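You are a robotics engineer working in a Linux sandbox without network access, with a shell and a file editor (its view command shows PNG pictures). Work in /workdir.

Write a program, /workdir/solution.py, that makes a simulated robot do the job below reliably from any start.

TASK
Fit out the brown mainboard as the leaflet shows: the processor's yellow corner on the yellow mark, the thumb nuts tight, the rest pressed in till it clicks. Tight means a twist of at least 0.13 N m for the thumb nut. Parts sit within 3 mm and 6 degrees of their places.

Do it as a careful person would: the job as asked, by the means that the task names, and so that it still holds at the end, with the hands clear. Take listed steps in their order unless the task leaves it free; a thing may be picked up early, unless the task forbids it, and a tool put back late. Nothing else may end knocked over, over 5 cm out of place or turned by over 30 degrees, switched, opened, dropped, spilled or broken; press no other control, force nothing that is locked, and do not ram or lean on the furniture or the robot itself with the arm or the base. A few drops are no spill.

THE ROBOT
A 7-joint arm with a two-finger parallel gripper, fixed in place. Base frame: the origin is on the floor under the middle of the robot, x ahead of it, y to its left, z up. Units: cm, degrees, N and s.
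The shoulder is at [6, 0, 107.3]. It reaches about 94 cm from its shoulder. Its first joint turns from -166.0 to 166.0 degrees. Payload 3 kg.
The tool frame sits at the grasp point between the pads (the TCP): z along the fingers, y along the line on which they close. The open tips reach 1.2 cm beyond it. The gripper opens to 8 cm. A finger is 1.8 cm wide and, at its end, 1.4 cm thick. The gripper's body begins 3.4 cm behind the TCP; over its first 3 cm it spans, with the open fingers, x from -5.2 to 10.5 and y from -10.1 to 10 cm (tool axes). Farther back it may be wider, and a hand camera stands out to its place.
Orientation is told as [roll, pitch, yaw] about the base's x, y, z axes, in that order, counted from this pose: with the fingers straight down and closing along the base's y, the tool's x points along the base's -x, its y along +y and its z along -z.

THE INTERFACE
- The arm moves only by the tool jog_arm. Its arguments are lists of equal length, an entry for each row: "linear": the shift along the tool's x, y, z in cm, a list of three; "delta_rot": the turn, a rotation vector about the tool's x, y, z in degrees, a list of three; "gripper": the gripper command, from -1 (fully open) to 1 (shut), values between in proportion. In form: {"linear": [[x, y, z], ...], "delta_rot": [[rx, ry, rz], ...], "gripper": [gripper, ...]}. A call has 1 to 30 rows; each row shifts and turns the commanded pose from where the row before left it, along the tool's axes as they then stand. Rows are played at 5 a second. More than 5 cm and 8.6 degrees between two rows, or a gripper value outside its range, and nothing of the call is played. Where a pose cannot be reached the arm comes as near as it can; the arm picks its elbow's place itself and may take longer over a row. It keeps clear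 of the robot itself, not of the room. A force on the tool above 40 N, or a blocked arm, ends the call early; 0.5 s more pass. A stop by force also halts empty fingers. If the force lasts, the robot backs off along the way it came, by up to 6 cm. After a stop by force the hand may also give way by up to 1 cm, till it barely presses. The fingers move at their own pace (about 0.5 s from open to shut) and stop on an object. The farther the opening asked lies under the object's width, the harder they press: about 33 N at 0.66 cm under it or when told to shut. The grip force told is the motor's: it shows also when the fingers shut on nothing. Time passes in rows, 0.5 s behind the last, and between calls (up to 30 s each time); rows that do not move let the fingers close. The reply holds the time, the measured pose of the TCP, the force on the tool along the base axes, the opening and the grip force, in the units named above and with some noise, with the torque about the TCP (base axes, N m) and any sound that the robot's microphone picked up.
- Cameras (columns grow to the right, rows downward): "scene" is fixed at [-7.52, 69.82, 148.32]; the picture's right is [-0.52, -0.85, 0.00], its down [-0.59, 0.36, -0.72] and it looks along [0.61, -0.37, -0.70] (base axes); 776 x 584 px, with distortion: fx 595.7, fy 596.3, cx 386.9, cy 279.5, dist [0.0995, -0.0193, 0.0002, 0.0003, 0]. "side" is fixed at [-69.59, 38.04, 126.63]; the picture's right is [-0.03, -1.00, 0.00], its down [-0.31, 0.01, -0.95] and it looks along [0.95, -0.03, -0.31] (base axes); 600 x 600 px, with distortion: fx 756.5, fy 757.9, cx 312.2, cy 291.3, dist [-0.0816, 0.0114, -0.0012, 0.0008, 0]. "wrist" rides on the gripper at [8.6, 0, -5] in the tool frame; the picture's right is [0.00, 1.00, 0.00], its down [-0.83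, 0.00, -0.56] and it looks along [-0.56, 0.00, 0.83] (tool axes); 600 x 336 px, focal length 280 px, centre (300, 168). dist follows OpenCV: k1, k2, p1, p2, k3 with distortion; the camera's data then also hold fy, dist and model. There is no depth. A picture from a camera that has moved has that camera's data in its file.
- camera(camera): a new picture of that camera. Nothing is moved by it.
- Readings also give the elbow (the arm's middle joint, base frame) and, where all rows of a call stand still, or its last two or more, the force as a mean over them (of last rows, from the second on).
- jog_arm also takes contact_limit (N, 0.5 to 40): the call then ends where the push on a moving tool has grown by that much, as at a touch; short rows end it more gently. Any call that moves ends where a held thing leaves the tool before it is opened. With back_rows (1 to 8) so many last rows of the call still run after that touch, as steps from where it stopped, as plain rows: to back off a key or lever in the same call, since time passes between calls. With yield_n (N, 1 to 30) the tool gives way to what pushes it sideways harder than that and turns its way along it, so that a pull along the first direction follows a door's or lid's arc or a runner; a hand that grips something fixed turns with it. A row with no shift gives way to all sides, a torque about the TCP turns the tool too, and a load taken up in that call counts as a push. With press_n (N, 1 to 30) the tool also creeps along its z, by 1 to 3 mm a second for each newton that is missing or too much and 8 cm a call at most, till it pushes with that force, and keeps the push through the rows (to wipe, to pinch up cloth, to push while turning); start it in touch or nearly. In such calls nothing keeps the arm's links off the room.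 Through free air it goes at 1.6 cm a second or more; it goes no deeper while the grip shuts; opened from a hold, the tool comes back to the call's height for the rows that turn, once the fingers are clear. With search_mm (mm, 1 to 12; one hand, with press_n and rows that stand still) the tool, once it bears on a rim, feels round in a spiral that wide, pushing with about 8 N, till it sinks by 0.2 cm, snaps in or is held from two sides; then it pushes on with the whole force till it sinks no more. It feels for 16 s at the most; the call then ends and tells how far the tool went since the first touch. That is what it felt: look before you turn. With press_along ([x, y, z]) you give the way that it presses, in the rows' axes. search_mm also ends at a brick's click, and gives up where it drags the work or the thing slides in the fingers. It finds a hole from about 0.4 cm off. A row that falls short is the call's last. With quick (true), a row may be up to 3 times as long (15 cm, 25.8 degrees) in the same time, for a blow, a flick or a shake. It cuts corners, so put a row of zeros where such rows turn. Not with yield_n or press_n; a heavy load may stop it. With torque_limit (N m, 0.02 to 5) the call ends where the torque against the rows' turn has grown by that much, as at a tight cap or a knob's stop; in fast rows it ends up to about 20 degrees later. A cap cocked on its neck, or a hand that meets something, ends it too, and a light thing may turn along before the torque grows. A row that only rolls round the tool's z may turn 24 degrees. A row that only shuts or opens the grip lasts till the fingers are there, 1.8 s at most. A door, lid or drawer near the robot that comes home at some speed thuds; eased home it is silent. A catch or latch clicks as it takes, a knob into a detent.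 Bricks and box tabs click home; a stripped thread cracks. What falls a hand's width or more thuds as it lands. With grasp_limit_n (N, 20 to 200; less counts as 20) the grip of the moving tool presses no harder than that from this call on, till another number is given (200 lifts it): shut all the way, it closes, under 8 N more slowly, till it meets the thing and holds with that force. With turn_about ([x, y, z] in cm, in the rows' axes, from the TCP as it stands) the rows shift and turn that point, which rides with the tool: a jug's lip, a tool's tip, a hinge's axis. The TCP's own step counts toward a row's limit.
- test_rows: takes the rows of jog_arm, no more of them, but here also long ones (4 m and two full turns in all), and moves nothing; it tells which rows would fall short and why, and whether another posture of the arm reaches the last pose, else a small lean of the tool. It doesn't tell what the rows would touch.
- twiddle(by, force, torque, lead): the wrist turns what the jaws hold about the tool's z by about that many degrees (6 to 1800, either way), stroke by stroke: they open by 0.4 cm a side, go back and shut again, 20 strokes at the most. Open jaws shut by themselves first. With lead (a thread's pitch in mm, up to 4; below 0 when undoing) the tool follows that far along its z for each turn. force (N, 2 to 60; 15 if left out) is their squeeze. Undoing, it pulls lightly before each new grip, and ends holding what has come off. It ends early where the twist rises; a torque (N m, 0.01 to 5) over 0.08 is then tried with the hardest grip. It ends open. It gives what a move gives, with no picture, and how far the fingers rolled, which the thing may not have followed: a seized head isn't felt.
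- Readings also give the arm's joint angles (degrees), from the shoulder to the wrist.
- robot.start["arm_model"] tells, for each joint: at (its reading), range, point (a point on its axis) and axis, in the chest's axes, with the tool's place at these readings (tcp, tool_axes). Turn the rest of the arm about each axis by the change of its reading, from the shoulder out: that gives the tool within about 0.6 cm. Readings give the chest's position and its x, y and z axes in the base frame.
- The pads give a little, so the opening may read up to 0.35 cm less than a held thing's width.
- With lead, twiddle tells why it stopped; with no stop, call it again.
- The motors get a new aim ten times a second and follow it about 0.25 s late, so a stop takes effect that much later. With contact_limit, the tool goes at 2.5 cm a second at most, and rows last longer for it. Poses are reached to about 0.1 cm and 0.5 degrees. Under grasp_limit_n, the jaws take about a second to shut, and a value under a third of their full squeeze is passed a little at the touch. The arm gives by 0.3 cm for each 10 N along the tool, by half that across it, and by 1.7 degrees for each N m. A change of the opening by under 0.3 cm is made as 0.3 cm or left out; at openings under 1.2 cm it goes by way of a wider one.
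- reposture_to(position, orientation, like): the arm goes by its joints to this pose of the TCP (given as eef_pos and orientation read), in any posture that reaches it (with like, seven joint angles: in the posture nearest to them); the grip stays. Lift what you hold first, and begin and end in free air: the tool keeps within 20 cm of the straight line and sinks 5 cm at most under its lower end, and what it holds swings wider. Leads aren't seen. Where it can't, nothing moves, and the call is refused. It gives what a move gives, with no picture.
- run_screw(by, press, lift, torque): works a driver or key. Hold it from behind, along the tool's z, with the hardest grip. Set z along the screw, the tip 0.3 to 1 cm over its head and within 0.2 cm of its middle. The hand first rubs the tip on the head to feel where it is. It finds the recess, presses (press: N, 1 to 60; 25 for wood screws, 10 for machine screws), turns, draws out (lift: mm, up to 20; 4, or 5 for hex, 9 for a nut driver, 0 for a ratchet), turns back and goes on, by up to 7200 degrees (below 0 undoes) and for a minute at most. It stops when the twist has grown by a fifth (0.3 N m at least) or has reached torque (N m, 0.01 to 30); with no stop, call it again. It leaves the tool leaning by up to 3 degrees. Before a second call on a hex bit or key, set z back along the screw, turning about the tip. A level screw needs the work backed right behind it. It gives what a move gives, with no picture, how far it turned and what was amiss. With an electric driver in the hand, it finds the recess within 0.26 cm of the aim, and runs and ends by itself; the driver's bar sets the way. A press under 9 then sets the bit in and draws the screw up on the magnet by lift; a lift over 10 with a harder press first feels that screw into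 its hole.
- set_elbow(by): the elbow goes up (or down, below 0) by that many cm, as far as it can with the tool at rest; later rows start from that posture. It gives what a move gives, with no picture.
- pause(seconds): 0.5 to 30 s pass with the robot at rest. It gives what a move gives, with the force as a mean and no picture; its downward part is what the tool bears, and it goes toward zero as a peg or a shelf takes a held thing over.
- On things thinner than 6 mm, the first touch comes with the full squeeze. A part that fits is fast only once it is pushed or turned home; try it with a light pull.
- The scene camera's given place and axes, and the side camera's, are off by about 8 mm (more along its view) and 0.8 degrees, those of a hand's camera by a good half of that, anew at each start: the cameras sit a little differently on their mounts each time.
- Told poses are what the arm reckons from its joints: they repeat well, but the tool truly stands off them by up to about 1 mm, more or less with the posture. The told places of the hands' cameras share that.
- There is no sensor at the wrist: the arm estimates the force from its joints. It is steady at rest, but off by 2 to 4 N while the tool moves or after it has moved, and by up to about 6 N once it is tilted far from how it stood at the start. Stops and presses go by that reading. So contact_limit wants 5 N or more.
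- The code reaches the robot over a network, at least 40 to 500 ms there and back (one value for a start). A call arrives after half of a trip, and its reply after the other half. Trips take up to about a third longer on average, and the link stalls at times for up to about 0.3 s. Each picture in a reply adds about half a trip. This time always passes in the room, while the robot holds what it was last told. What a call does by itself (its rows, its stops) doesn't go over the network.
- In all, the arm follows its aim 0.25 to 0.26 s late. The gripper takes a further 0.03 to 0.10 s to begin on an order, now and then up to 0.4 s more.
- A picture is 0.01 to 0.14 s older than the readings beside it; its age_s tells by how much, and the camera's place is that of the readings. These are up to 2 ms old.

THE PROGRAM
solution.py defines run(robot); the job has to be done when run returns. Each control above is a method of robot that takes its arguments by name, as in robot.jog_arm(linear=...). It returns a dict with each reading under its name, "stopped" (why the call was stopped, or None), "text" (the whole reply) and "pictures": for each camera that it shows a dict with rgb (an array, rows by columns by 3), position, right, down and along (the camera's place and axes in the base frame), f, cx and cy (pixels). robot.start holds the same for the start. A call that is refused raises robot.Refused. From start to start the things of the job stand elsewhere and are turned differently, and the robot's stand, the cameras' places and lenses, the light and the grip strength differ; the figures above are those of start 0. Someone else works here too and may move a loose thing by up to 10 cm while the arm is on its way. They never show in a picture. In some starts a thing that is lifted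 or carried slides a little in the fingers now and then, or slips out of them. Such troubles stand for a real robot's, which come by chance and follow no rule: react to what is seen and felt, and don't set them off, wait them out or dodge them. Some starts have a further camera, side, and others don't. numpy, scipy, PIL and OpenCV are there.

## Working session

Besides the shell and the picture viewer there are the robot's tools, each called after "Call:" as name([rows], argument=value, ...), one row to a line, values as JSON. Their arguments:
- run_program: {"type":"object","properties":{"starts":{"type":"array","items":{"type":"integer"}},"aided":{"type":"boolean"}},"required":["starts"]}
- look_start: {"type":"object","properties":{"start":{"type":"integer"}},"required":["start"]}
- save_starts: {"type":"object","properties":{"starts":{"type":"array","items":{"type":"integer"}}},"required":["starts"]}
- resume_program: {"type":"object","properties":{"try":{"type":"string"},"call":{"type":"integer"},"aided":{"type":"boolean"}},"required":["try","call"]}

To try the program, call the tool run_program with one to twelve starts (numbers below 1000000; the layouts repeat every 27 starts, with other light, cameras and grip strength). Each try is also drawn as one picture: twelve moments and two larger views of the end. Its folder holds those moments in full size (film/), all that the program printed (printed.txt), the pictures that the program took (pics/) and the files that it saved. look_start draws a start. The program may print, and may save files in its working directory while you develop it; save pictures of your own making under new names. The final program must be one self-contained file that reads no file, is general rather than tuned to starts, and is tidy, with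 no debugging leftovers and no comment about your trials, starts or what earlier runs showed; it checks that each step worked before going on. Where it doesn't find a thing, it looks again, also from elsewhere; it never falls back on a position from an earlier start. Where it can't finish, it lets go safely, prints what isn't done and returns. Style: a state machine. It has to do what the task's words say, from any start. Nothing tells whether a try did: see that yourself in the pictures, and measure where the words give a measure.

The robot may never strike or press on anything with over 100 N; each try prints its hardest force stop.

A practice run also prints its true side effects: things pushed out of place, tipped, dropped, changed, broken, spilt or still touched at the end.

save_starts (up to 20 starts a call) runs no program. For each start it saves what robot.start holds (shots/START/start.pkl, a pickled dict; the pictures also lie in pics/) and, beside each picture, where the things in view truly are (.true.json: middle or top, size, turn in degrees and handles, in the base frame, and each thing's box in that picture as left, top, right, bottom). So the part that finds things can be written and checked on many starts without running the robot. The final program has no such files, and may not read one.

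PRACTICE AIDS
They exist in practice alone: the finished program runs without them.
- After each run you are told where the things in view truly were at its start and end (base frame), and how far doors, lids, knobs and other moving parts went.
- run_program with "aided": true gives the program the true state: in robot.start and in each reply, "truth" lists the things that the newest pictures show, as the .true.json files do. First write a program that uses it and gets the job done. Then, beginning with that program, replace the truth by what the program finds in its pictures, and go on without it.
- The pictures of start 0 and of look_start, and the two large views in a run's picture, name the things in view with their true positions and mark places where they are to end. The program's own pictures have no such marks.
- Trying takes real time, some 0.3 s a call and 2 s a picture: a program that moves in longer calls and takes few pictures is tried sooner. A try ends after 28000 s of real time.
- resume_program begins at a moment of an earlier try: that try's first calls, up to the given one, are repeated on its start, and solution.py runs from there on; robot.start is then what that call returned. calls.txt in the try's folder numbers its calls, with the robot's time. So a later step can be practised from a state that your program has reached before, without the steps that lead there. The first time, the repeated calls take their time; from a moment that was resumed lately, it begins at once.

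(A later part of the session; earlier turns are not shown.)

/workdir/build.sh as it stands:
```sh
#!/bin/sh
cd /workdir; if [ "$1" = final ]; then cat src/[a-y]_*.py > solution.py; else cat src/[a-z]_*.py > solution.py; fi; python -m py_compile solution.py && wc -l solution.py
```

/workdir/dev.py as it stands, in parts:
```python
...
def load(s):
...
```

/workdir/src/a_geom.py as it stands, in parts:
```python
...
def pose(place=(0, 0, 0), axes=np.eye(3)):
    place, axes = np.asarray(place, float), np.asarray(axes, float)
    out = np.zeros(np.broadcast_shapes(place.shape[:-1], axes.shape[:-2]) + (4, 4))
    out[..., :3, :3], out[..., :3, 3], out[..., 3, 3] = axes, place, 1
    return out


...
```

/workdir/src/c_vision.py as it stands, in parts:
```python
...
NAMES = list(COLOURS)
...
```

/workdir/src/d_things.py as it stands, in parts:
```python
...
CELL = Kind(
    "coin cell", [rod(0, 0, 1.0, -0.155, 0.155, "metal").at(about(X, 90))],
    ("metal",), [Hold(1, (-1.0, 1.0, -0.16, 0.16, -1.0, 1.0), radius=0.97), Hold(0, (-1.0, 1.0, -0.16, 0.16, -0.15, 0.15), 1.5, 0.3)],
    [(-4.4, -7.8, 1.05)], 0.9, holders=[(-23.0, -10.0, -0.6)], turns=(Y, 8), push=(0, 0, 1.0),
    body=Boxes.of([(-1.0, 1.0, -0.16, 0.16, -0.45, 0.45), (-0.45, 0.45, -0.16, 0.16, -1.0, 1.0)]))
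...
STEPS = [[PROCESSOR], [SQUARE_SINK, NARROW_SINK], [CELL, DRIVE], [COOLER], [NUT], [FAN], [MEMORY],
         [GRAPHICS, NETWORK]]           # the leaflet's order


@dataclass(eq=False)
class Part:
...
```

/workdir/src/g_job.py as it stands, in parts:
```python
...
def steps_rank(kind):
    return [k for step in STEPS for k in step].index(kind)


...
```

```bash
cd /workdir && sed -n 1,290p src/g_job.py
```

```text
# ---------------------------------------------------------------------------------------------
# The job, as a state machine
# ---------------------------------------------------------------------------------------------

TOUCH = 7.0                             # the force at which a careful move stops, in N
FIRM = 28.0                             # the hardest push that a part is given
PATIENCE = 7                            # how many setbacks a part may have
CLUTTER = Boxes.of([(-50, 46, -17, 17, TABLE, 5.4)])    # what parts may fill while they are not found
LAID = {PROCESSOR: 0.2, COOLER: 0.25, NUT: 0.72}        # parts without a click: how far above their seats they may stop
EASIEST_FIRST = [FAN, MEMORY, DRIVE, COOLER, SQUARE_SINK, NARROW_SINK, GRAPHICS, NETWORK, PROCESSOR, NUT, CELL]

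# Views as (x, y) aimed at, distance, yaw and tilt.
TOUR = [((0, 0), 28, 0, 20), ((-8, 2), 17, -80, -20), ((-7, 3), 17, 0, 40), ((6, 0), 16, 0, -25),
        ((8, 0), 17, 80, -20), ((6, -3), 17, 170, 10)]
SURVEY = [((22, -1), 26, 90, 15), ((29, -1), 33, 0, 20), ((35, -1), 26, -90, 20),
          ((-25, -1), 26, -90, 15), ((-32, -1), 33, 0, 20), ((-37, -1), 26, 90, 20)]
SWEEP = [((x, y), 27, None, 15) for x, y in ((-46, -6), (-44, 10), (-28, 8), (-26, -8), (-6, -6), (-4, 10), (10, 8),
                                             (12, -8), (28, -8), (26, 10), (40, 8), (42, -6))]


class Job:
    """Each state is a method that does one step, checks it, and returns the state to go on with."""

    def __init__(self, robot):
        self.robot, self.arm = robot, Arm(robot)
        self.parts = [Part(kind) for step in STEPS for kind in step for _ in kind.seats]
        self.board = np.eye(4)          # where the board is now
        self.part = None                # the part being worked on
        self.move = None                # the move planned for it
        self.grasp = None               # the tool in its frame while it is held
        self.clue = None                # a point near which it is looked for
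        self.jams = 0                   # how often it has stuck on its way in, in this move

    def run(self):
        state = self.find_board
        while state:
            log("==", state.__name__, self.part.kind.name if self.part else "")
            state = state()

    # Moving

    @property
    def others(self):
        return [part for part in self.parts if part is not self.part]

    def obstacles(self, parts):
        return boxes_of(parts, FIXED + BOARD_BOXES.at(self.board))

    def surroundings(self):
        """All that the hand has to keep clear of on its way."""
        parts = self.parts if self.grasp is None else self.others
        unknown = self.grasp is None and any(part.pose is None for part in parts)
        return self.obstacles(parts) + CLUTTER if unknown and self.move is None else self.obstacles(parts)

    def travel(self, end):
        """Takes the hand, and what it holds, over everything to a pose. True if it got there."""
        load = None if self.grasp is None else self.part.kind.body.at(inverse(self.grasp))
        path = route(self.arm, end, self.surroundings(), load)
        stopped = "no route" if path is None else self.arm.play(path)
        if stopped or gap(self.arm.tool, end)[0] > 1: log("travel failed", stopped, end, self.arm.tool)
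        return not stopped and gap(self.arm.tool, end)[0] < 1

    def descend(self, end, way):
        """Comes in on a pose in stages, each of which corrects the one before. True if it got there."""
        for distance in (2.0, 0.8, 0.0):
            if self.arm.move(shifted(end, unit(way) * distance), contact_limit=TOUCH):
                break
        return gap(self.arm.tool, end)[0] < 0.3

    def let_go(self, place):
        """Opens the fingers round the part, which stands in that pose, and backs away from it."""
        arm = self.arm
        arm.ease()
        arm.set_fingers(openings(arm.width + 0.1)[1])
        self.part.pose, self.grasp = place, None
        arm.shift(way_out(arm.tool, arm.opening, self.part.boxes, self.obstacles(self.others)), 1.5)

    # Looking

    def view_of(self, target, distance, yaw=None, tilt=0.0, others=()):
        """A list with a new view of the target, or an empty one."""
        self.move, self.arm.opening = None, FULL_OPENING
        end = viewpoint(self.arm, target, distance, self.surroundings(), yaw, tilt, others)
        return [self.arm.look()] if end is not None and self.travel(end) else []

    def views_from(self, wishes):
        return [view for aim, *wish in wishes for view in self.view_of(np.array([*aim, 0.0]), *wish)]

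    def views_around(self, target, distance, count):
        views = []
        for _ in range(count):
            views += self.view_of(target, distance, others=views)
        return views

    def sight(self, views, hints=()):
        """The likeliest sighting of the part; it may also be in a free holder."""
        kind = self.part.kind
        taken = [other.pose for other in self.others if other.kind is kind and other.pose is not None]
        free = [pose(place) for place in kind.holders if all(gap(pose(place), other)[0] > 1 for other in taken)]
        sighting = Search(kind, views, self.others).best([*hints, *(Sighting(place, True) for place in free)])
        log("sight", sighting, view=views, shape=kind.shape)
        return sighting

    def note(self, sighting, views, examined):
        """Takes a sighting for the part's place if it is sure, which is returned."""
        part = self.part
        part.pose, self.clue = sighting.pose if sighting.sure else None, sighting.pose[:3, 3]
        part.flat, part.views, part.examined, part.seat = sighting.flat, views, examined, None
        return sighting.sure

    def board_in(self, view, place):
        """The board's pose as a view has it, with the part in that place; None if it isn't about where it was."""
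        blockers = boxes_of(self.others + [Part(self.part.kind, place)]).grown(0.15)
        fits = [fit_edges(BOARD, self.board, [view], slack, reaches=reaches, blockers=blockers) for slack, reaches in
                (([0.12, 0.12, 0.12, 0.05, 0.05, 0.1], (4, 2)), ([0.6, 0.6, 0.1, 0.05, 0.05, 2], (20, 12, 6, 3, 2)))]
        fit = fits[1] if fits[1].support > fits[0].support + 0.1 else fits[0]
        log("board", fit, self.board, fits[0].support, fits[1].support, view=view, shape=BOARD)
        if fit.support < 0.3 and fit.count > 100:
            return None
        if fit is fits[1] or gap(fit.pose, self.board)[0] > 0.2:
            self.shift_board(fit.pose)
        return fit.pose

    def shift_board(self, place):
        """Takes note that the board, with all that is on it, has slid to a pose."""
        place = pose(place[:3, 3] * [1, 1, 0], turn(Z * heading(place[:3, 0])))
        for part in self.parts:
            if part.seat is not None:
                part.pose = place @ inverse(self.board) @ part.pose
        self.board = place

    def check_grasp(self, view):
        """Measures how the part sits in the fingers, where it may have slid or turned. True if it is there."""
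        arm, kind, tool = self.arm, self.part.kind, self.arm.tool
        if arm.width < max(0.1, self.move.width - 0.5):
            return False
        down = -retreat(tool) @ tool[:3, :3]
        roll = 0.5 + abs(self.move.roll)
        tries = [(np.eye(4), [0.15, 0.08, 0.15, 0.3, 0.3, 0.3], 0.06)]
        for slide, angle in itertools.product((0, 0.5, 1.1), (0, 9, -9, 20, -20)):
            change = pose(0.5 * Z + slide * down) @ about(Y, angle) @ pose(-0.5 * Z)
            tries.append((change, [0.3, 0.08, 0.3, roll, 6, 0.5], -0.02 * slide - 0.001 * abs(angle)))
        fits = [fit_edges(kind.shape, tool @ change @ inverse(self.grasp), [view], slack, tool[:3, :3], (8, 4, 2))
                for change, slack, _ in tries]
        fit = fits[np.argmax([f.support * f.count / (f.count + 5) + favour for f, (*_, favour) in zip(fits, tries)])]
        log("in hand", fit, tool @ inverse(self.grasp), fits.index(fit) if 0 else [f is fit for f in fits].index(True), fits[0].support, arm.width, view=view, shape=kind.shape)
        if fit.support > 0.3:
            self.grasp = inverse(fit.pose) @ tool
        return True

    def setback(self, state):
        """Counts a step that didn't work, and goes on with that state while there is patience left."""
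        self.part.setbacks += 1
        return state if self.part.setbacks <= PATIENCE else self.give_up

    # States: finding things

    def find_board(self):
        """Spots the board in the scene camera's picture, and then from above."""
        arm = self.arm
        for _ in range(2):
            data = self.robot.camera(camera="scene")["pictures"]["scene"]
            for guess in spot_board(View(data, told_pose(data)), (45, 0), 70, np.arange(69.0, 82, 3))[:3]:
                arm.frame = shifted(guess, 4 * Z)
                for view in self.view_of(0 * Z, 32, 0, 20):
                    view.pose = arm.frame @ view.pose
                    near = spot_board(view, guess[:3, 3], 28, guess[2, 3] + np.arange(-7.5, 8, 1.5))[0]
                    view.pose = inverse(near) @ view.pose
                    arm.gains = white_balance([view])
                    view.image *= arm.gains
                    fit = fit_edges(BOARD, self.board, [view], [2, 2, 2, 0.02, 0.02, 3], reaches=(16, 12, 8, 4, 2))
                    log("board", fit)
                    if fit.support > 0.45:
                        arm.frame = near @ fit.pose
                        return self.calibrate
        return self.give_up

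    def calibrate(self):
        """Measures the board's pose and the wrist camera's true place from several sides."""
        arm = self.arm
        views = self.views_from(TOUR)
        if len(views) < 3:
            return self.give_up
        fit = fit_edges(BOARD, self.board, views, [2, 2, 2, 0.02, 0.02, 3] + [0.5] * 6, reaches=(16, 12, 8, 4, 2, 2))
        log("calibrated", fit, len(views), fit.mount[:3, 3], rotvec(fit.mount[:3, :3]))
        arm.frame, arm.mount = arm.frame @ fit.pose, arm.mount @ fit.mount
        return self.survey if fit.support > 0.4 else self.give_up

    def survey(self):
        """Finds the parts on both sides of the board."""
        views = self.views_from(SURVEY)
        for self.part in sorted(self.parts, key=lambda part: EASIEST_FIRST.index(part.kind)):
            self.note(self.sight(views), views, False)
        for self.part in self.parts:
            if self.part.pose is None:
                self.look_closely(self.sight(self.part.views), self.part.views)
        return self.choose

    def look_closely(self, sighting, views):
        """Checks a sighting from near by. True if the part is found."""
        views = self.views_around(sighting.pose[:3, 3], 13 + self.part.kind.radius, 2) + views
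        return self.note(self.sight(views, [sighting]), views, True)

    def examine(self):
        """Measures a part that doesn't rest squarely."""
        found = self.look_closely(Sighting(self.part.pose, self.part.flat), self.part.views)
        return self.choose if found else self.setback(self.search)

    def search(self):
        """Looks for the part near the clue, and then all over the bench."""
        self.part.pose = self.part.seat = None
        for place in ([] if self.clue is None else [self.clue]) + [None]:
            views = self.views_from(SWEEP) if place is None else self.views_around(place * [1, 1, 0], 25, 3)
            if self.look_closely(self.sight(views), views):
                return self.choose
        return self.setback(self.uncover)

    def uncover(self):
        """Puts aside a part that leans on something, as that may be the one that is missing."""
        leaning = [part for part in self.others if part.pose is not None and part.seat is None and not part.flat]
        return self.put_aside(sorted(leaning, key=lambda part: -part.kind.radius))

    def refind_board(self):
        """Finds the board again after it has been moved."""
        views = self.views_around(self.board[:3, 3], 30, 2)
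        blockers = boxes_of([part for part in self.parts if part.seat is None])
        guesses = [self.board] + [guess for view in views for guess in spot_board(view, self.board[:3, 3], 30, [0.0])[:1]]
        fits = [fit_edges(BOARD, guess, views, [2, 2, 0.05, 0.02, 0.02, 4], reaches=(12, 8, 4, 2), blockers=blockers)
                for guess in guesses if views]
        if fits:
            self.shift_board(max(fits, key=lambda fit: fit.support).pose)
        return self.choose

    # States: planning

    def free_seats(self, kind):
        return [seat for seat in kind.seats if all(other.seat != seat for other in self.others)]

    def plan(self, others, aside=False):
        move = Planner(self.arm, self.part, others, self.board, aside).next_move(self.free_seats(self.part.kind))
        log("plan", self.part.kind.name, move)
        return move

    def choose(self):
        """Picks the next part in the leaflet's order, and plans its move."""
        steps = [[part for part in self.parts if part.kind in step and not part.done] for step in STEPS]
        waiting = next(filter(None, steps), None)
        if waiting is None:
            return self.finish
        waiting.sort(key=lambda part: (part.pose is None, part.kind.name != waiting[0].kind.name if 0 else steps_rank(part.kind),
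                                       0 if part.pose is None else np.linalg.norm(part.pose[:3, 3] - self.arm.shoulder)))
        for self.part in waiting:
            part = self.part
            if part.pose is None:
                self.clue = np.array(part.kind.holders[0]) if part.kind.holders else None
                return self.search
            if not part.flat and not part.examined:
                return self.examine
            self.move = self.plan(self.others)
            if np.isfinite(self.move.cost):
                return self.approach
        return self.setback(self.make_room)

    def make_room(self):
        """Puts aside a loose part that is in the way of the one whose turn it is."""
        part = self.part
        needed = part.boxes + part.kind.body.at(self.board @ pose(self.free_seats(part.kind)))
        distances = {other: other.boxes.room(needed, 12).min() for other in self.others
                     if other.pose is not None and other.seat is None and other.kind.rests}
        near = sorted((other for other in distances if distances[other] < 12), key=distances.get)
        for other in near[:3]:
            if np.isfinite(self.plan([p for p in self.others if p is not other]).cost):
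                return self.put_aside([other] + near)
        return self.put_aside(near) if part.examined else self.examine

    def put_aside(self, parts):
        """Plans a move out of the way for the first of these parts that has one."""
        for self.part in [part for part in parts if not part.moved_aside]:
            part = self.part
            if part.flat or part.examined or self.look_closely(Sighting(part.pose), part.views):
                self.move = self.plan(self.others, aside=True)
                if np.isfinite(self.move.cost):
                    return self.approach
        return self.give_up

    # States: moving a part

    def approach(self):
```

```bash
cd /workdir && sed -n 290,530p src/g_job.py
```

```text
    def approach(self):
        """Goes to just short of the grasp, and makes sure that the part is where it was seen."""
        arm, part, move = self.arm, self.part, self.move
        arm.opening = openings(move.width, move.roll)[0]
        if not self.travel(shifted(move.tool, way_out(move.tool, arm.opening, part.boxes, self.obstacles(self.others)))):
            return self.setback(self.examine)
        view = arm.look()
        here = Search(part.kind, [view], self.others).confirm(part.pose, part.flat)
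        log("hover", here, part.pose, view=view, shape=part.kind.shape)
        self.clue = part.pose[:3, 3]
        if not here.sure and not (part.examined and here.support + here.colour > 0.6):
            return self.setback(self.search)
        best = Search(part.kind, [view] + part.views, self.others).best([here])
        place = part.kind.nearest(best.pose, move.start)
        log("hover2", best, part.pose)
        if gap(place, move.start)[0] > 0.6 or gap(place, move.start)[1] > 12:
            self.note(best, [view] + part.views, False)
            return self.setback(self.search if part.pose is None else self.examine)
        if part.flat:
            place = part.kind.nearest(here.pose, move.start)
        part.pose = move.start = self.true_to(place, move.start)
        return self.take

    def true_to(self, place, planned):
        """A measured pose, but for a round part without the turn about its axis, which tells nothing."""
        axis, count = self.part.kind.turns
        if count < 8:
            return place
        return pose(place[:3, 3], turn(swing(planned[:3, :3] @ axis, place[:3, :3] @ axis)) @ planned[:3, :3])

    def take(self):
        """Takes the part and lifts it."""
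        arm, part, move = self.arm, self.part, self.move
        hover = arm.tool
        if self.descend(move.tool, (hover - move.tool)[:3, 3]):
            arm.set_fingers(0.0)
            log("shut", arm.width, move.width, arm.force, inverse(move.tool) @ arm.tool)
            if abs(arm.width - move.width) < 0.45 + abs(move.roll) / 25 and arm.width > 0.1:
                grasp = inverse(move.start) @ arm.tool @ rolled(-move.roll)
                self.grasp = grasp @ pose(Y * (inverse(grasp) @ move.grasp)[1, 3])
                part.seat, self.jams = None, 0
                arm.shift(2.5 * Z, 0.8)
                return self.carry
            arm.set_fingers(openings(move.width, move.roll)[0])
        log("missed", inverse(move.tool) @ arm.tool, arm.force)
        arm.move(hover)
        return self.setback(self.search)

    def carry(self):
        """Brings the part over its goal, and measures both there."""
        arm, part, move = self.arm, self.part, self.move
        entry = part.kind.entry if move.role == "seat" else 0.0
        arrived = arm.width > 0.1 and self.travel(shifted(move.end, Z * (entry + 1.5)) @ self.grasp)
        view = arm.look()
        planned = arm.tool @ inverse(self.grasp)
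        if not self.check_grasp(view):
            return self.dropped
        self.grasp = inverse(self.true_to(arm.tool @ inverse(self.grasp), planned)) @ arm.tool
        if not arrived:
            arm.shift(2 * Z)
            return self.setback(self.carry)
        distance, angle = gap(arm.tool @ inverse(self.grasp), planned)
        if distance > 0.5 or angle > 5:
            return self.setback(self.carry if self.hand_fits() else self.take_back)
        if move.role != "seat":
            return self.set_down
        seat = self.seat_at(move.end)
        twin = inverse(self.board @ pose(seat)) @ move.end
        board = self.board_in(view, arm.tool @ inverse(self.grasp))
        if board is None:
            return self.setback(self.take_back)
        move.end = board @ pose(seat) @ part.kind.nearest(np.eye(4), twin)
        return self.insert

    def seat_at(self, place):
        return min(self.part.kind.seats, key=lambda seat: np.linalg.norm(apply(self.board, seat) - place[:3, 3]))

    def hand_fits(self):
        """Whether the hand can bring the part to its goal as it holds it now."""
        tools, obstacles = (self.move.end @ self.grasp)[None], self.obstacles(self.others)
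        room = least_room(HAND_BOXES + finger_boxes(self.arm.width, self.arm.width + 0.7), tools, obstacles, 1)
        return room[0] > -0.1 and np.isfinite(arm_cost(self.arm, tools, obstacles)[0])

    def take_back(self):
        """Turns the move into one that puts the part back where it was."""
        self.move.end, self.move.role = self.move.start, "start"
        return self.carry

    def dropped(self):
        """The fingers are empty: the part is to be looked for under them."""
        self.clue, self.grasp = self.arm.tool[:3, 3], None
        return self.setback(self.search)

    def height(self):
        """How far the held part is above its goal."""
        return (self.arm.tool @ inverse(self.grasp) - self.move.end)[2, 3]

    def lower(self, entry):
        """Lowers the part towards its goal till it meets something."""
        tool = self.move.end @ self.grasp
        for height in (entry + 0.8, entry + 0.25, -0.35):
            if self.arm.move(shifted(tool, Z * height), 0.2 if height < 0 else 1.0, contact_limit=TOUCH):
                break
        log("lowered", inverse(self.move.end) @ self.arm.tool @ inverse(self.grasp), self.arm.force, self.arm.clicked)

    def set_down(self):
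        """Stands the part on the mat, and sees how it has come to rest."""
        part, move = self.part, self.move
        self.lower(0.0)
        if self.arm.width < 0.1:
            return self.dropped
        self.let_go(move.end)
        part.moved_aside = True
        views = [self.arm.look()]
        found = self.note(Search(part.kind, views, self.others).confirm(move.end, True), views, False)
        if move.role == "start":
            return self.refind_board
        return self.choose if found else self.search

    def insert(self):
        """Sets the part into its seat, and presses it home if it is of those that click."""
        arm, kind = self.arm, self.part.kind
        arm.clicked = False
        self.lower(kind.entry)
        if self.jams and not arm.clicked and self.height() > LAID.get(kind, 0.2):
            arm.play([arm.tool] * 30, press_n=10, search_mm=2 + self.jams, press_along=(-arm.tool[2, :3]).tolist())
            log("felt", arm.reply["text"][-200:], self.height())
        if kind not in LAID:
            arm.push(FIRM)
        log("pushed", inverse(self.move.end) @ arm.tool @ inverse(self.grasp), arm.force, arm.clicked)
        if arm.width < 0.1:
            return self.dropped
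        if arm.clicked or self.height() < LAID.get(kind, 0.3):
            return self.release
        self.jams += 1
        arm.ease()
        arm.shift(Z * (kind.entry + 1.5 - self.height()), 0.8)
        return self.setback(self.carry if self.jams < 3 else self.take_back)

    def release(self):
        """Lets go of the part on its seat, and checks by sight that it sits there."""
        arm, part, move = self.arm, self.part, self.move
        part.seat = self.seat_at(move.end)
        self.let_go(shifted(move.end, Z * 0.54 * (part.kind is NUT)))
        if arm.clicked and part.kind not in LAID:
            part.done = True
            return self.choose
        if not self.sits(arm.look()):
            self.clue = part.pose[:3, 3]
            return self.setback(self.search)
        if part.kind is NUT:
            return self.tighten
        part.done = part.kind in LAID
        return self.choose if part.done else self.press

    def sits(self, view):
        """Whether a view shows the part on its seat. Its pose is set to what is seen."""
        part = self.part
        board = self.board_in(view, part.pose)
        seat = part.kind.nearest((self.board if board is None else board) @ pose(part.seat), part.pose)
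        fit = fit_edges(part.kind.shape, part.pose, [view], [0.2, 0.2, 0.1, 2, 2, 3], reaches=(10, 5, 2),
                        blockers=boxes_of(self.others))
        log("sits", fit, seat, view=view, shape=part.kind.shape)
        part.pose = self.true_to(fit.pose, seat)
        off, angle = (part.pose - seat)[:3, 3], gap(part.pose, seat)[1]
        return fit.support > 0.35 and np.hypot(*off[:2]) < 0.25 and off[2] < LAID.get(part.kind, 0.5) + 0.1 and angle < 5

    def press(self):
        """Presses a part that hasn't clicked yet with the tips of the shut fingers."""
        arm, part = self.arm, self.part
        self.clue = part.pose[:3, 3]
        tool = upright_over(arm, apply(part.pose, part.kind.push) + TIP * Z, 0.0, self.obstacles(self.others))
        arm.opening = 0.0
        if tool is not None and self.travel(shifted(tool, 2.5 * Z)):
            arm.move(shifted(tool, -0.4 * Z), 0.3, contact_limit=TOUCH)
            arm.push(FIRM + 4)
            log("pressed", inverse(tool) @ arm.tool, arm.force, arm.clicked)
            arm.ease()
            arm.shift(HOVER * Z)
        part.done = arm.clicked
        return self.choose if part.done else self.setback(self.search)

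    def tighten(self):
        """Runs the nut down its stud with long strokes of the wrist, and tries its twist."""
        arm, part = self.arm, self.part
        seat = apply(self.board, part.seat)
        self.clue, arm.opening = seat, 2.7
        middle = heading(seat - arm.shoulder) - (arm.kinematics.low[6] + arm.kinematics.high[6]) / 2 - 90
        tool = pose([*part.pose[:2, 3], 5.3], tool_axes(middle + 120))
        if not (self.travel(shifted(tool, 3 * Z)) and self.descend(tool, Z)):
            arm.shift(HOVER * Z)
            return self.setback(self.search)
        for stroke in range(STROKES):
            rolls = np.r_[0, 0, np.arange(1, 11), [10] * 3, np.arange(9, -1, -1)] * 23.9
            stopped = arm.play([tool @ about(Z, roll) for roll in rolls], [2.7] + [0.0] * 13 + [2.7] * 11)
            log("stroke", stopped, inverse(tool) @ arm.tool, arm.force)
            if stopped:
                break
        arm.move(tool @ about(Z, 120))
        tight = False
        for _ in range(3):
            tight = tight or "twist" in (arm.call("twiddle", by=540, lead=0.8, torque=0.14, force=40) or "")
            log("twiddle", tight, arm.reply["text"][-300:])
        arm.set_fingers(2.7)
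        arm.shift(HOVER * Z)
        part.pose = pose(seat)
        part.done = self.sits(arm.look()) and tight
        return self.choose if part.done else self.setback(self.search)

    # States: the end

    def finish(self):
        self.arm.shift(12 * Z)
        print("The board is fitted out.")

    def give_up(self):
        """Puts down what is held, takes the hand away, and tells what is left."""
        if self.grasp is not None:
            self.travel(shifted(self.move.start, 1.5 * Z) @ self.grasp)
            self.arm.shift(-12 * Z, 0.4, contact_limit=TOUCH)
            self.let_go(self.arm.tool @ inverse(self.grasp))
        self.arm.shift(10 * Z)
        print("Not done:", ", ".join(part.kind.name for part in self.parts if not part.done))


def steps_rank(kind):
    return [k for step in STEPS for k in step].index(kind)


STROKES = 11


def run(robot):
    Job(robot).run()
```

```bash
cd /workdir && cat fake.py; ls runs | tail -30
```

```text
"""Kinematic stand-in for the robot, to shake out Python errors.  usage: fake.py layout [drop=name] [move=name] [jam=name] [slide=name] [mute=name] [board=name]"""
import sys,os,pickle,json,shutil
S=int(sys.argv[1]); OPT=[a.split('=') for a in sys.argv[2:]]
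exec(compile(open('/workdir/solution.py').read(),'solution.py','exec'))
K={k.name:k for st in STEPS for k in st}
def opt(what,p):
    for o in OPT:
        if o[0]==what and o[1] in p.kind.name: OPT.remove(o); return True
class Fake:
    class Refused(Exception): pass
    def __init__(s):
        s.start=pickle.load(open(f'/workdir/shots/{S}/start.pkl','rb')); s.kin=Kinematics(s.start)
        s.frame=pickle.load(open('/workdir/frames.pkl','rb'))[S][0]; s.board=np.eye(4)
        s.parts=[Part(K[n],P) for n,P,f in pickle.load(open(f'/workdir/found{S}.pkl','rb'))]
        s.tool=inverse(s.frame)@pose(s.start['eef_pos'],DOWN); s.w=8.; s.held=None; s.t=0; s.f=np.zeros(3); s.run=0
        s.env=Shape([block(-90,90,-17.5,70,-8,TABLE,'white'),block(*MAT_SPAN,TABLE,MAT,'metal')],50)
        s.hold=Shape([block(*np.c_[p[:3,3]-h,p[:3,3]+h].ravel(),'white') for p,h in zip(HOLDERS.poses,HOLDERS.halves)],5)
    def reply(s,stopped=None,extra=''):
        T=s.frame@s.tool; j=s.kin.solve(T[None])[0][0]
        return {'stopped':stopped,'text':extra,'clock':s.t,'eef_pos':T[:3,3].round(2).tolist(),'orientation':Rotation.from_matrix(T[:3,:3]@DOWN.T).as_euler('xyz',True).round(1).tolist(),
                'contact_force':(s.frame[:3,:3]@s.f).tolist(),'grip_width':s.w,'joint angles':j.tolist()}
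    def seat(s,p):
        for q in p.kind.seats:
            P=s.board@pose(q)
            if np.linalg.norm((P-p.pose)[:2,3])<.3 and gap(p.kind.nearest(P,p.pose),p.pose)[1]<12: return P
    def jog_arm(s,linear,delta_rot,gripper,contact_limit=None,**k):
        assert 1<=len(linear)<=30 and len(linear)==len(gripper); extra=''; s.t+=.7
        for l,r in zip(linear,delta_rot):
            pure=np.abs(r[:2]).max()<1e-3 and np.abs(l).max()<1e-3
            if np.linalg.norm(l)>5 or np.linalg.norm(r)>(24 if pure else 8.6): raise s.Refused(f'row {l} {r}')
        for l,r,g in zip(linear,delta_rot,gripper):
            s.t+=.2; s.tool=s.tool@pose(l,turn(r)); w=4*(1-g); s.f=np.zeros(3)
            for p in s.parts:
                if p is not s.held and np.linalg.norm((p.pose-s.tool)[:3,3])<8 and opt('move',p): p.pose=pose([-3,-4,0])@p.pose; print('FAKE moved',p.kind.name)
            if s.held:
                p=s.held; p.pose=s.tool@s.rel; s.run+=np.linalg.norm(l)
                if w>s.w-.3: s.held=None; s.w=w; continue
                if s.run>10 and opt('slide',p): s.rel=pose([.3,0,.5])@about(Y,10)@s.rel; print('FAKE slid')
                if s.run>10 and opt('board',p):
                    d=pose([1.5,2,0],turn(Z*4)); print('FAKE board moved')
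                    for q in s.parts:
                        if q.seat: q.pose=d@q.pose
                    s.board=d@s.board
                if s.run>10 and opt('drop',p):
                    p.pose=p.kind.resting(p.pose[:3,3],turn(Z*30),ground_height(p.pose[:3,3])); s.held=None; s.w=0; print('FAKE dropped',p.pose[:3,3]); return s.reply('the held thing left')
                P=s.seat(p); depth=-p.kind.clearance(p.pose)
                if P is not None:
                    if s.fresh: s.fresh=False; s.jam=opt('jam',p)
                    depth=P[2,3]+(.8 if s.jam else .54*(p.kind is NUT))-p.pose[2,3]
                    if depth<-1.2: s.fresh=s.jam or s.fresh
                if depth>0 and s.run>3:
                    s.f=Z*depth*300; 
                    if P is not None and not s.jam:
                        p.seat=True
                        if p.kind not in LAID and not p.done and s.f[2]>15 and not any(o[0]=='mute' and o[1] in p.kind.name for o in OPT): p.done=True; extra='heard: snap'
                    s.f=np.minimum(s.f,contact_limit or 35); s.tool=shifted(s.tool,Z*(depth-s.f[2]/300)); p.pose=s.tool@s.rel
                    if contact_limit and s.f[2]>=contact_limit: return s.reply('force changed by as much as was asked',extra)
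            else:
                for p in s.parts if w<s.w else ():
                    pts=apply(inverse(s.tool)@p.pose,p.kind.shape.patches[0]); pts=pts[(abs(pts[:,0])<.9)&(pts[:,2]<1.2)&(pts[:,2]>-.7)&(abs(pts[:,1])<s.w/2)]
                    if len(pts)>1 and np.ptp(pts[:,1])>w:
                        w=np.ptp(pts[:,1])-.05
                        if not(p.seat and p.kind is NUT): s.held=p; s.rel=inverse(s.tool)@p.pose; s.run=0; s.fresh=True; s.jam=False; p.seat=None
                        break
                if not(w<s.w and 0<s.w<1.8 and w==0 and any(p.seat and p.kind is NUT and np.linalg.norm((p.pose-s.tool)[:2,3])<.3 for p in s.parts)): s.w=w
                for p in s.parts:
                    if s.w==0 and p.seat and np.linalg.norm(apply(p.pose,p.kind.push)-apply(s.tool,TIP*Z))<.3 and opt('mute',p): extra='heard: snap'
        return s.reply(None,extra)
    def twiddle(s,**k):
        for p in s.parts:
            if p.kind is NUT and np.linalg.norm((p.pose-s.tool)[:2,3])<.5: p.pose[2,3]=3.13
        s.w=2.7; return s.reply('the twist at the wrist rose')
    def camera(s,camera):
        if camera!='wrist': return dict(text='',pictures=s.start['pictures'])
        C=s.tool@CAMERA_MOUNT; B=s.frame@C; d=dict(rgb=np.zeros((672,1200,3)),f=560.,cx=600.,cy=336.); v=View(d,C); im=np.full((672,1200,3),90.,np.float32); zb=np.full((672,1200),1e9)
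        rays=v.rays(np.dstack(np.meshgrid(np.arange(1200.),np.arange(672.)))).astype(np.float32); col=np.array(list(COLOURS.values()))
        for sh,P in [(s.env,np.eye(4)),(s.hold,np.eye(4)),(BOARD,s.board)]+[(p.kind.shape,p.pose) for p in s.parts]:
            for f,n,c,fin in zip(sh.faces,sh.normals,sh.colours,sh.finned):
                f=apply(P,f); n0=n; n=P[:3,:3]@n
                if (v.eye-f[0])@n<=0: continue
                z=(f-v.eye)@C[:3,2]-.5
                if z.max()<=0: continue
                if z.min()<0: f=np.array([q for i in range(len(f)) for q in ([f[i-1]+(f[i]-f[i-1])*z[i-1]/(z[i-1]-z[i])] if z[i-1]*z[i]<0 else [])+([f[i]] if z[i]>0 else [])])
                px=v.project(f); lo=np.clip(px.min(0),0,[1200,672]).astype(int); hi=np.clip(px.max(0)+2,0,[1200,672]).astype(int)
                if (hi<=lo).any(): continue
                m=np.zeros((hi-lo)[::-1],np.uint8); cv2.fillConvexPoly(m,((px-lo)*8).round().astype(np.int32),1,8,3); sl=np.s_[lo[1]:hi[1],lo[0]:hi[0]]
                t=((f[0]-v.eye)@n)/(rays[sl]@n+1e-9); m=(m>0)&(t<zb[sl])&(t>0); zb[sl][m]=t[m]
                sc=(.72+.28*n[2]+.08*n[0])*(.87 if sh is s.env else 1.25 if NAMES[c]=='metal' else 1)
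                if fin and abs(n0[0])<.5 and n0[2]>-.5: sc=sc*(.8+.3*np.sin(apply(inverse(P),v.eye+rays[sl][m]*t[m][:,None])[:,:1]*20))
                im[sl][m]=col[c]*sc
        im[v.covered(finger_boxes(s.w).at(s.tool))]=60
        im=cv2.resize(im,(600,336),interpolation=cv2.INTER_AREA)+np.random.randn(336,600,3)
        return dict(text='',pictures=dict(wrist=dict(rgb=np.clip(im,0,255).astype(np.uint8),f=280.,cx=300.,cy=168.,position=B[:3,3],right=B[:3,0],down=B[:3,1],along=B[:3,2])))
d=f'/tmp/fake{S}'; shutil.rmtree(d,ignore_errors=True); os.makedirs(d); os.chdir(d)
if 'log' not in globals(): pass
F=Fake(); run(F); print(S,'clock',round(F.t),'unseated',[p.kind.name for p in F.parts if F.seat(p) is None],'unused',OPT)
003_start5
004_start5
005_start5
006_start5
007_start5
007_start6
008_start0
008_start1
008_start12
008_start13
008_start17
008_start18
008_start2
008_start22
008_start24
008_start26
008_start3
008_start7
009_start5
010_start5
011_start5
012_start5
013_start5
014_start0
014_start12
014_start3
014_start5
```

```bash
cd /workdir && python - <<'E'
s=open('fake.py').read()
s=s.replace("1.25 if NAMES[c]=='metal' else 1)","(.8 if sh is CELL.shape else 1.25) if NAMES[c]=='metal' else 1)")
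open('fake.py','w').write(s)
s=open('src/g_job.py').read()
s=s.replace("""        waiting.sort(key=lambda part: (part.pose is None, part.kind.name != waiting[0].kind.name if 0 else steps_rank(part.kind),
                                       0 if part.pose is None else np.linalg.norm(part.pose[:3, 3] - self.arm.shoulder)))
""","""        waiting.sort(key=lambda part: (part.pose is None, KINDS.index(part.kind),
                                       0 if part.pose is None else np.linalg.norm(part.pose[:3, 3] - self.arm.shoulder)))
""")
s=s.replace('''def steps_rank(kind):
    return [k for step in STEPS for k in step].index(kind)


STROKES = 11


''','')
s=s.replace("PATIENCE = 7 ","STROKES = 11                            # long turns of the wrist that run a nut down\nPATIENCE = 7 ")
s=s.replace("[Part(kind) for step in STEPS for kind in step for _ in kind.seats]","[Part(kind) for kind in KINDS for _ in kind.seats]")
s=s.replace("for stroke in range(STROKES)","for _ in range(STROKES)")
open('src/g_job.py','w').write(s)
s=open('src/d_things.py').read()
s=s.replace("""# the leaflet's order
""","""# the leaflet's order
KINDS = [kind for step in STEPS for kind in step]
""")
open('src/d_things.py','w').write(s)
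E
./build.sh; export OMP_NUM_THREADS=1; (timeout 560 python fake.py 3 jam=memory mute=fan > /tmp/f3.txt 2>&1 &  timeout 560 python fake.py 12 board=cooler > /tmp/f12.txt 2>&1; wait); cat /tmp/f3.txt /tmp/f12.txt; grep -n "==" /tmp/fake3/log.txt | awk '{printf "%s %s%s; ", $4,$5,$6}' | cut -c1-3500
```

```text
1979 solution.py
Not done: coin cell, blue drive, finned cooler, thumb nut, thumb nut, thumb nut, thumb nut, orange fan, memory stick, memory stick, graphics card, network card
real 109 setbacks [('coin cell', 8)]
3 clock 331 unseated ['orange fan', 'memory stick', 'memory stick', 'blue drive', 'finned cooler', 'graphics card', 'network card', 'thumb nut', 'thumb nut', 'thumb nut', 'thumb nut', 'coin cell'] unused [['jam', 'memory'], ['mute', 'fan']]
Not done: coin cell, blue drive, finned cooler, thumb nut, thumb nut, thumb nut, thumb nut, orange fan, memory stick, memory stick, graphics card, network card
real 107 setbacks [('coin cell', 8)]
12 clock 324 unseated ['orange fan', 'memory stick', 'memory stick', 'blue drive', 'finned cooler', 'graphics card', 'network card', 'thumb nut', 'thumb nut', 'thumb nut', 'thumb nut', 'coin cell'] unused [['board', 'cooler']]
find_board ; calibrate ; survey ; choose networkcard; approach processor; take processor; carry processor; insert processor; release processor; choose processor; approach squareheat; take squareheat; carry squareheat; insert squareheat; release squareheat; choose squareheat; approach narrowheat; take narrowheat; carry narrowheat; insert narrowheat; release narrowheat; choose narrowheat; approach coincell; take coincell; search coincell; choose coincell; approach coincell; take coincell; search coincell; choose coincell; approach coincell; take coincell; search coincell; choose coincell; approach coincell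; take coincell; search coincell; choose coincell; approach coincell; take coincell; search coincell; choose coincell; approach coincell; take coincell; search coincell; choose coincell; approach coincell; take coincell; search coincell; choose coincell; approach coincell; take coincell; give_up coincell; 
```

```bash
cd /workdir && grep -n -A8 "plan coin" /tmp/fake3/log.txt | head -30; python - <<'E'
import pickle,numpy as np
np.set_printoptions(suppress=True,precision=2)
for n,P,f in pickle.load(open('found3.pkl','rb')):
    if 'cell' in n: print(P,f)
E
```

```text
66:75 t117  plan coin cell cost 2.6 roll 0 w 0.3 at [-0.81  0.   -1.4 ] lean 15 yaw 91 -> seat [-4.4 -7.8  1. ] lean 15 yaw 90
67-75 t117  == approach coin cell
68-77 t122 #27 hover [sup 0.88 col 0.19 m 1.15 flat  at [-22.9  -9.9  -0.6] up [-0. -0.  1.]] d [-0.01 -0.    0.  ]r[ 0.  -0.  -0.8]
69-77 t122  hover2 [sup 0.90 col 0.52 m 1.69 flat  at [-22.9  -9.9  -0.6] up [-0. -0.  1.]] d [-0.   -0.    0.01]r[ 0.   0.  -0.6]
70-77 t122  == take coin cell
71-81 t126  shut 0.00 0.32 [0. 0. 0.] [-0.   -0.    0.01]r[ 0. -0.  0.]
72-82 t127  missed [-0.   -0.    0.01]r[ 0. -0.  0.] [0. 0. 0.]
73-83 t128  == search coin cell
74-90 t143 #28 sight [sup 0.88 col 0.51 m 1.70 flat  at [-22.9  -9.9  -0.6] up [-0.  0.  1.]] coin cell
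--
77:94 t149  plan coin cell cost 2.7 roll 0 w 0.3 at [-0.81  0.   -1.4 ] lean 15 yaw 90 -> seat [-4.4 -7.8  1. ] lean 15 yaw 90
78-94 t149  == approach coin cell
79-96 t150 #30 hover [sup 0.88 col 0.18 m 1.14 flat  at [-22.9  -9.9  -0.6] up [ 0. -0.  1.]] d [-0.   -0.01  0.  ]r[-0.  -0.   0.7]
80-96 t150  hover2 [sup 0.90 col 0.47 m 1.77 flat  at [-22.9  -9.9  -0.6] up [ 0. -0.  1.]] d [-0. -0.  0.]r[-0.  -0.   0.6]
81-96 t150  == take coin cell
82-100 t155  shut 0.00 0.32 [0. 0. 0.] [ 0.  0. -0.]r[ 0. -0.  0.]
83-101 t156  missed [ 0.  0. -0.]r[ 0. -0.  0.] [0. 0. 0.]
84-102 t157  == search coin cell
85-109 t172 #31 sight [sup 0.90 col 0.51 m 1.72 flat  at [-22.9  -9.9  -0.6] up [-0.  0.  1.]] coin cell
--
88:113 t177  plan coin cell cost 2.7 roll 0 w 0.3 at [-0.81  0.   -1.4 ] lean 15 yaw 90 -> seat [-4.4 -7.8  1. ] lean 15 yaw 90
89-113 t177  == approach coin cell
90-115 t179 #33 hover [sup 0.88 col 0.20 m 1.15 flat  at [-22.9  -9.9  -0.6] up [-0. -0.  1.]] d [0. 0. 0.]r[ 0. -0. -0.]
91-115 t179  hover2 [sup 0.91 col 0.47 m 1.78 flat  at [-22.9  -9.9  -0.6] up [-0. -0.  1.]] d [ 0. -0.  0.]r[-0. -0. -0.]
92-115 t179  == take coin cell
93-119 t183  shut 0.00 0.32 [0. 0. 0.] [-0. -0. -0.]r[ 0. -0.  0.]
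94-120 t185  missed [-0. -0. -0.]r[ 0. -0.  0.] [0. 0. 0.]
95-121 t186  == search coin cell
96-128 t200 #34 sight [sup 0.88 col 0.50 m 1.70 flat  at [-22.9  -9.9  -0.6] up [-0. -0.  1.]] coin cell
--
[[  1.    -0.    -0.   -22.91]
 [  0.     1.     0.    -9.95]
 [  0.    -0.     1.    -0.61]
 [  0.     0.     0.     1.  ]] True
```

```bash
cd /workdir && sed -i 's/if w>s.w-.3: s.held=None/if w>max(s.w-.3,.05): s.held=None/' fake.py; export OMP_NUM_THREADS=1; (timeout 570 python fake.py 3 jam=memory mute=fan > /tmp/f3.txt 2>&1 &  timeout 570 python fake.py 12 board=cooler > /tmp/f12.txt 2>&1; wait); cat /tmp/f3.txt /tmp/f12.txt; cat > seq.sh <<'E'
#!/bin/sh
# compact state sequence of a log
grep " == " $1 | awk '{n=$5 $6; if(n!=p) printf "\n%s %s %s:", $1,$2,n; p=n; printf " %s",$4} END {print ""}' | sed 's/ approach take carry insert release/ OK/; s/ choose//g'
E
sh seq.sh /tmp/fake3/log.txt | tail -n +6; sh seq.sh /tmp/fake12/log.txt | tail -n +6
```

```text
Not done: orange fan, memory stick, memory stick, graphics card, network card
real 89 setbacks [('orange fan', 2)]
3 clock 612 unseated ['memory stick', 'memory stick', 'graphics card', 'network card'] unused [['jam', 'memory'], ['mute', 'fan']]
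FAKE board moved
Not done: network card
real 179 setbacks [('narrow heat sink', 3), ('finned cooler', 1), ('network card', 8)]
12 clock 821 unseated ['network card'] unused []
74 t116 coincell: OK
89 t138 bluedrive: OK
104 t161 finnedcooler: OK
120 t182 thumbnut: OK tighten approach take carry insert release tighten approach take carry insert release tighten approach take carry insert release tighten
264 t570 orangefan: OK search make_room give_up
107 t159 coincell: OK
122 t180 bluedrive: OK
137 t203 finnedcooler: approach take carry take_back carry set_down refind_board OK
175 t254 thumbnut: OK tighten approach take carry insert release tighten approach take carry insert release tighten approach take carry insert release tighten
319 t644 orangefan: OK
334 t664 memorystick: OK approach take carry insert release
364 t707 graphicscard: examine approach take carry set_down OK
399 t760 networkcard: approach take carry set_down approach examine approach examine approach examine approach examine approach examine approach examine approach examine approach give_up
```

```bash
cd /workdir && grep -A40 "approach orange" /tmp/fake3/log.txt | grep -v " == " | cut -c1-230 | head -30; echo; grep -A30 "set_down network" /tmp/fake12/log.txt | cut -c1-230 | head -24; grep -B3 -A25 "approach narrow" /tmp/fake12/log.txt | grep -v " == "| cut -c1-200 | head -24
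```

```text
266 t573 #66 hover [sup 0.96 col 0.70 m 2.03 flat  at [31.1  1.7 -0.9] up [ 0. -0.  1.]] d [ 0.   -0.   -0.04]r[ 0. -0. -0.]
266 t573  hover2 [sup 0.97 col 0.72 m 2.39 flat  at [31.1  1.7 -0.9] up [ 0. -0.  1.]] d [ 0.    0.   -0.04]r[ 0.1 -0.1 -0. ]
270 t577  shut 5.75 5.80 [0. 0. 0.] [0. 0. 0.]r[0.  0.  0.1]
273 t582 #67 in hand [sup 0.84 n 97 at [5.   2.18 6.07]] d [ 0.    0.   -0.03]r[-0.   0.1 -0.1] 0 0.84 5.75
273 t582 #68 board [sup 0.96 n 303 at [ 0.01  0.01 -0.01]] d [ 0.01  0.01 -0.01]r[ 0. -0. -0.] 0.96 0.96
276 t586  lowered [ 0.    0.   -0.02]r[-0.  0. -0.] [-0.  0.  7.] False
277 t587  pushed [ 0.    0.   -0.11]r[-0.  0. -0.] [-0.  0. 35.] False
281 t591 #69 board [sup 0.94 n 403 at [ 0.01  0.01 -0.01]] d [ 0.01  0.01 -0.01]r[-0. -0.  0.] 0.94 0.94
281 t591 #70 sits [sup 0.59 n 126 at [5.01 2.15 4.19]] d [ 0.01 -0.06  0.24]r[13.1  0.5  0.1]
288 t604 #71 sight [sup 0.63 col 0.53 m 1.28 FREE  at [5.  2.2 4.7] up [-0. -0. -1.]] orange fan
292 t610 #72 sight [sup 0.94 col 0.55 m 1.81 FREE  at [5.  2.2 4.6] up [ 0. -0. -1.]] orange fan
292 t610  plan orange fan NONE

408 t773  == set_down network card
411 t776  lowered [ 0.    0.01 -0.  ]r[-0.  0.  0.] [-0. -0.  7.] True
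415 t780  == choose network card
415 t780  plan network card cost 7.4 roll 0 w 5.0 at [-0.91  0.45  0.49] lean 30 yaw -180 -> seat [-10.5   8.7   2.8] lean 60 yaw 94
415 t780  == approach network card
415 t780  travel failed no route [-33.46  13.49   3.67]r[110.3 110.5 -29.6] [-34.82  11.23   4.11]r[179.9   0.1  -0.2]
415 t780  == examine network card
419 t786 #94 sight [sup 0.91 col 0.63 m 2.19 flat  at [-33.   11.   -0.7] up [-1.  0.  0.]] network card
419 t786  == choose network card
419 t786  plan network card cost 7.3 roll 0 w 5.0 at [-0.91  0.45  0.49] lean 30 yaw -180 -> seat [-10.5   8.7   2.8] lean 60 yaw 94
419 t786  == approach network card
419 t786  travel failed no route [-33.43  13.49   3.69]r[110.4 110.5 -29.7] [-33.41  10.05   8.43]r[ 100.1 -149.6    0. ]
419 t786  == examine network card
423 t791 #95 sight [sup 0.90 col 0.62 m 2.24 flat  at [-33.   11.   -0.7] up [-1.  0.  0.]] network card
423 t791  == choose network card
423 t791  plan network card cost 7.3 roll 0 w 5.0 at [-0.91  0.45  0.49] lean 30 yaw -180 -> seat [-10.5   8.7   2.8] lean 60 yaw 94
423 t791  == approach network card
423 t791  travel failed no route [-33.43  13.49   3.69]r[110.4 110.6 -29.7] [-31.97  11.     8.45]r[180.    0.1  -0. ]
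423 t791  == examine network card
427 t797 #96 sight [sup 0.89 col 0.62 m 2.29 flat  at [-33.   11.   -0.7] up [-1.  0.  0.]] network card
427 t797  == choose network card
427 t797  plan network card cost 7.3 roll 0 w 5.0 at [-0.91  0.45  0.49] lean 30 yaw -180 -> seat [-10.5   8.7   2.8] lean 60 yaw 94
427 t797  == approach network card
427 t797  travel failed no route [-33.43  13.49   3.69]r[110.4 110.6 -29.7] [-33.39  10.05   8.45]r[ 100.1 -149.6    0. ]
58 t87  plan narrow heat sink cost 0.1 roll 0 w 1.4 at [0.   0.   0.66] lean 0 yaw 7 -> seat [11.   2.2  1. ] lean 0 yaw 0
60 t90 #24 hover [sup 0.96 col 0.91 m 2.32 flat  at [-29.1 -14.4  -0.6] up [-0.  0.  1.]] d [ 0.   -0.01  0.03]r[0.  0.  0.1]
60 t90  hover2 [sup 0.99 col 0.96 m 2.69 flat  at [-29.1 -14.4  -0.6] up [-0.  0.  1.]] d [-0.    0.    0.02]r[0.  0.  0.1]
64 t95  shut 1.33 1.40 [0. 0. 0.] [-0.01 -0.   -0.  ]r[0. 0. 0.]
67 t100 #25 in hand [sup 0.66 n 43 at [10.98  2.27  3.03]] d [0.   0.04 0.19]r[19.9 -0.1 -0. ] 5 0.56 1.33
69 t102 #26 in hand [sup 0.76 n 45 at [10.99  2.14  2.52]] d [-0.01 -0.06 -0.33]r[23.2 -0.   0. ] 10 0.61 1.33
71 t106 #27 in hand [sup 0.73 n 45 at [-29.07 -14.35   0.98]] d [0.01 0.   0.04]r[0. 0. 0.] 0 0.73 1.33
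72 t107  lowered [0.   0.   1.12]r[ 0.  -0.1 -0. ] [-0. -0.  7.] True
80 t118  plan narrow heat sink cost 0.1 roll 0 w 1.4 at [0.   0.   0.54] lean 0 yaw 9 -> seat [11.   2.2  1. ] lean 0 yaw 0
82 t122 #28 hover [sup 0.39 col 0.19 m 1.02 flat UNSURE at [-29.  -14.2  -0.6] up [ 0. -0.  1.]] d [-0.03  0.17 -0.  ]r[-0.  -0.  -3.3]
88 t132 #29 sight [sup 0.99 col 0.96 m 2.29 FREE  at [-29.1 -14.3   0.8] up [0.  0.7 0.7]] narrow heat sink
92 t138 #30 sight [sup 0.99 col 0.97 m 2.53 FREE  at [-29.1 -14.3   0.8] up [0.  0.7 0.7]] narrow heat sink
92 t138  plan narrow heat sink cost 1.2 roll 0 w 1.4 at [ 0.   -0.36  0.87] lean 20 yaw 7 -> seat [11.   2.2  1. ] lean 22 yaw 0
94 t142 #31 hover [sup 0.96 col 0.89 m 2.15 FREE  at [-29.1 -14.4   0.9] up [0.  0.7 0.7]] d [ 0.01 -0.05  0.12]r[-0.7  0.  -0. ]
94 t142  hover2 [sup 0.99 col 0.97 m 2.58 FREE  at [-29.1 -14.3   0.8] up [-0.   0.7  0.7]] d [ 0.01 -0.    0.01]r[-0.  -0.2  0.2]
98 t146  shut 1.34 1.40 [0. 0. 0.] [-0.01  0.    0.  ]r[ 0.  0. -0.]
101 t151 #32 in hand [sup 0.53 n 42 at [11.01  2.2   2.86]] d [-0.    0.01 -0.01]r[-0.  0. -0.] 0 0.53 1.34
101 t151 #33 board [sup 0.92 n 407 at [ 0.    0.01 -0.01]] d [-0.01  0.01 -0.01]r[ 0. -0.  0.] 0.92 0.92
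104 t155  lowered [-0.   -0.   -0.02]r[-0. -0. -0.] [-0. -0.  7.] True
104 t155  pushed [-0.   -0.   -0.02]r[-0. -0. -0.] [-0. -0.  7.] True
107 t159  plan coin cell cost 1.6 roll 0 w 0.3 at [ 0.    0.   -1.38] lean 0 yaw 91 -> seat [-4.4 -7.8  1. ] lean 0 yaw 90
109 t163 #34 hover [sup 0.87 col 0.22 m 1.16 flat  at [-22.9 -10.   -0.6] up [-0. -0.  1.]] d [ 0.02 -0.    0.  ]r[-0.  -0.   0.2]
109 t163  hover2 [sup 0.89 col 0.49 m 1.67 flat  at [-22.9 -10.   -0.6] up [-0. -0.  1.]] d [ 0. -0. -0.]r[-0.   0.   0.3]
113 t167  shut 0.26 0.32 [0. 0. 0.] [0.01 0.   0.  ]r[ 0. -0. -0.]
```

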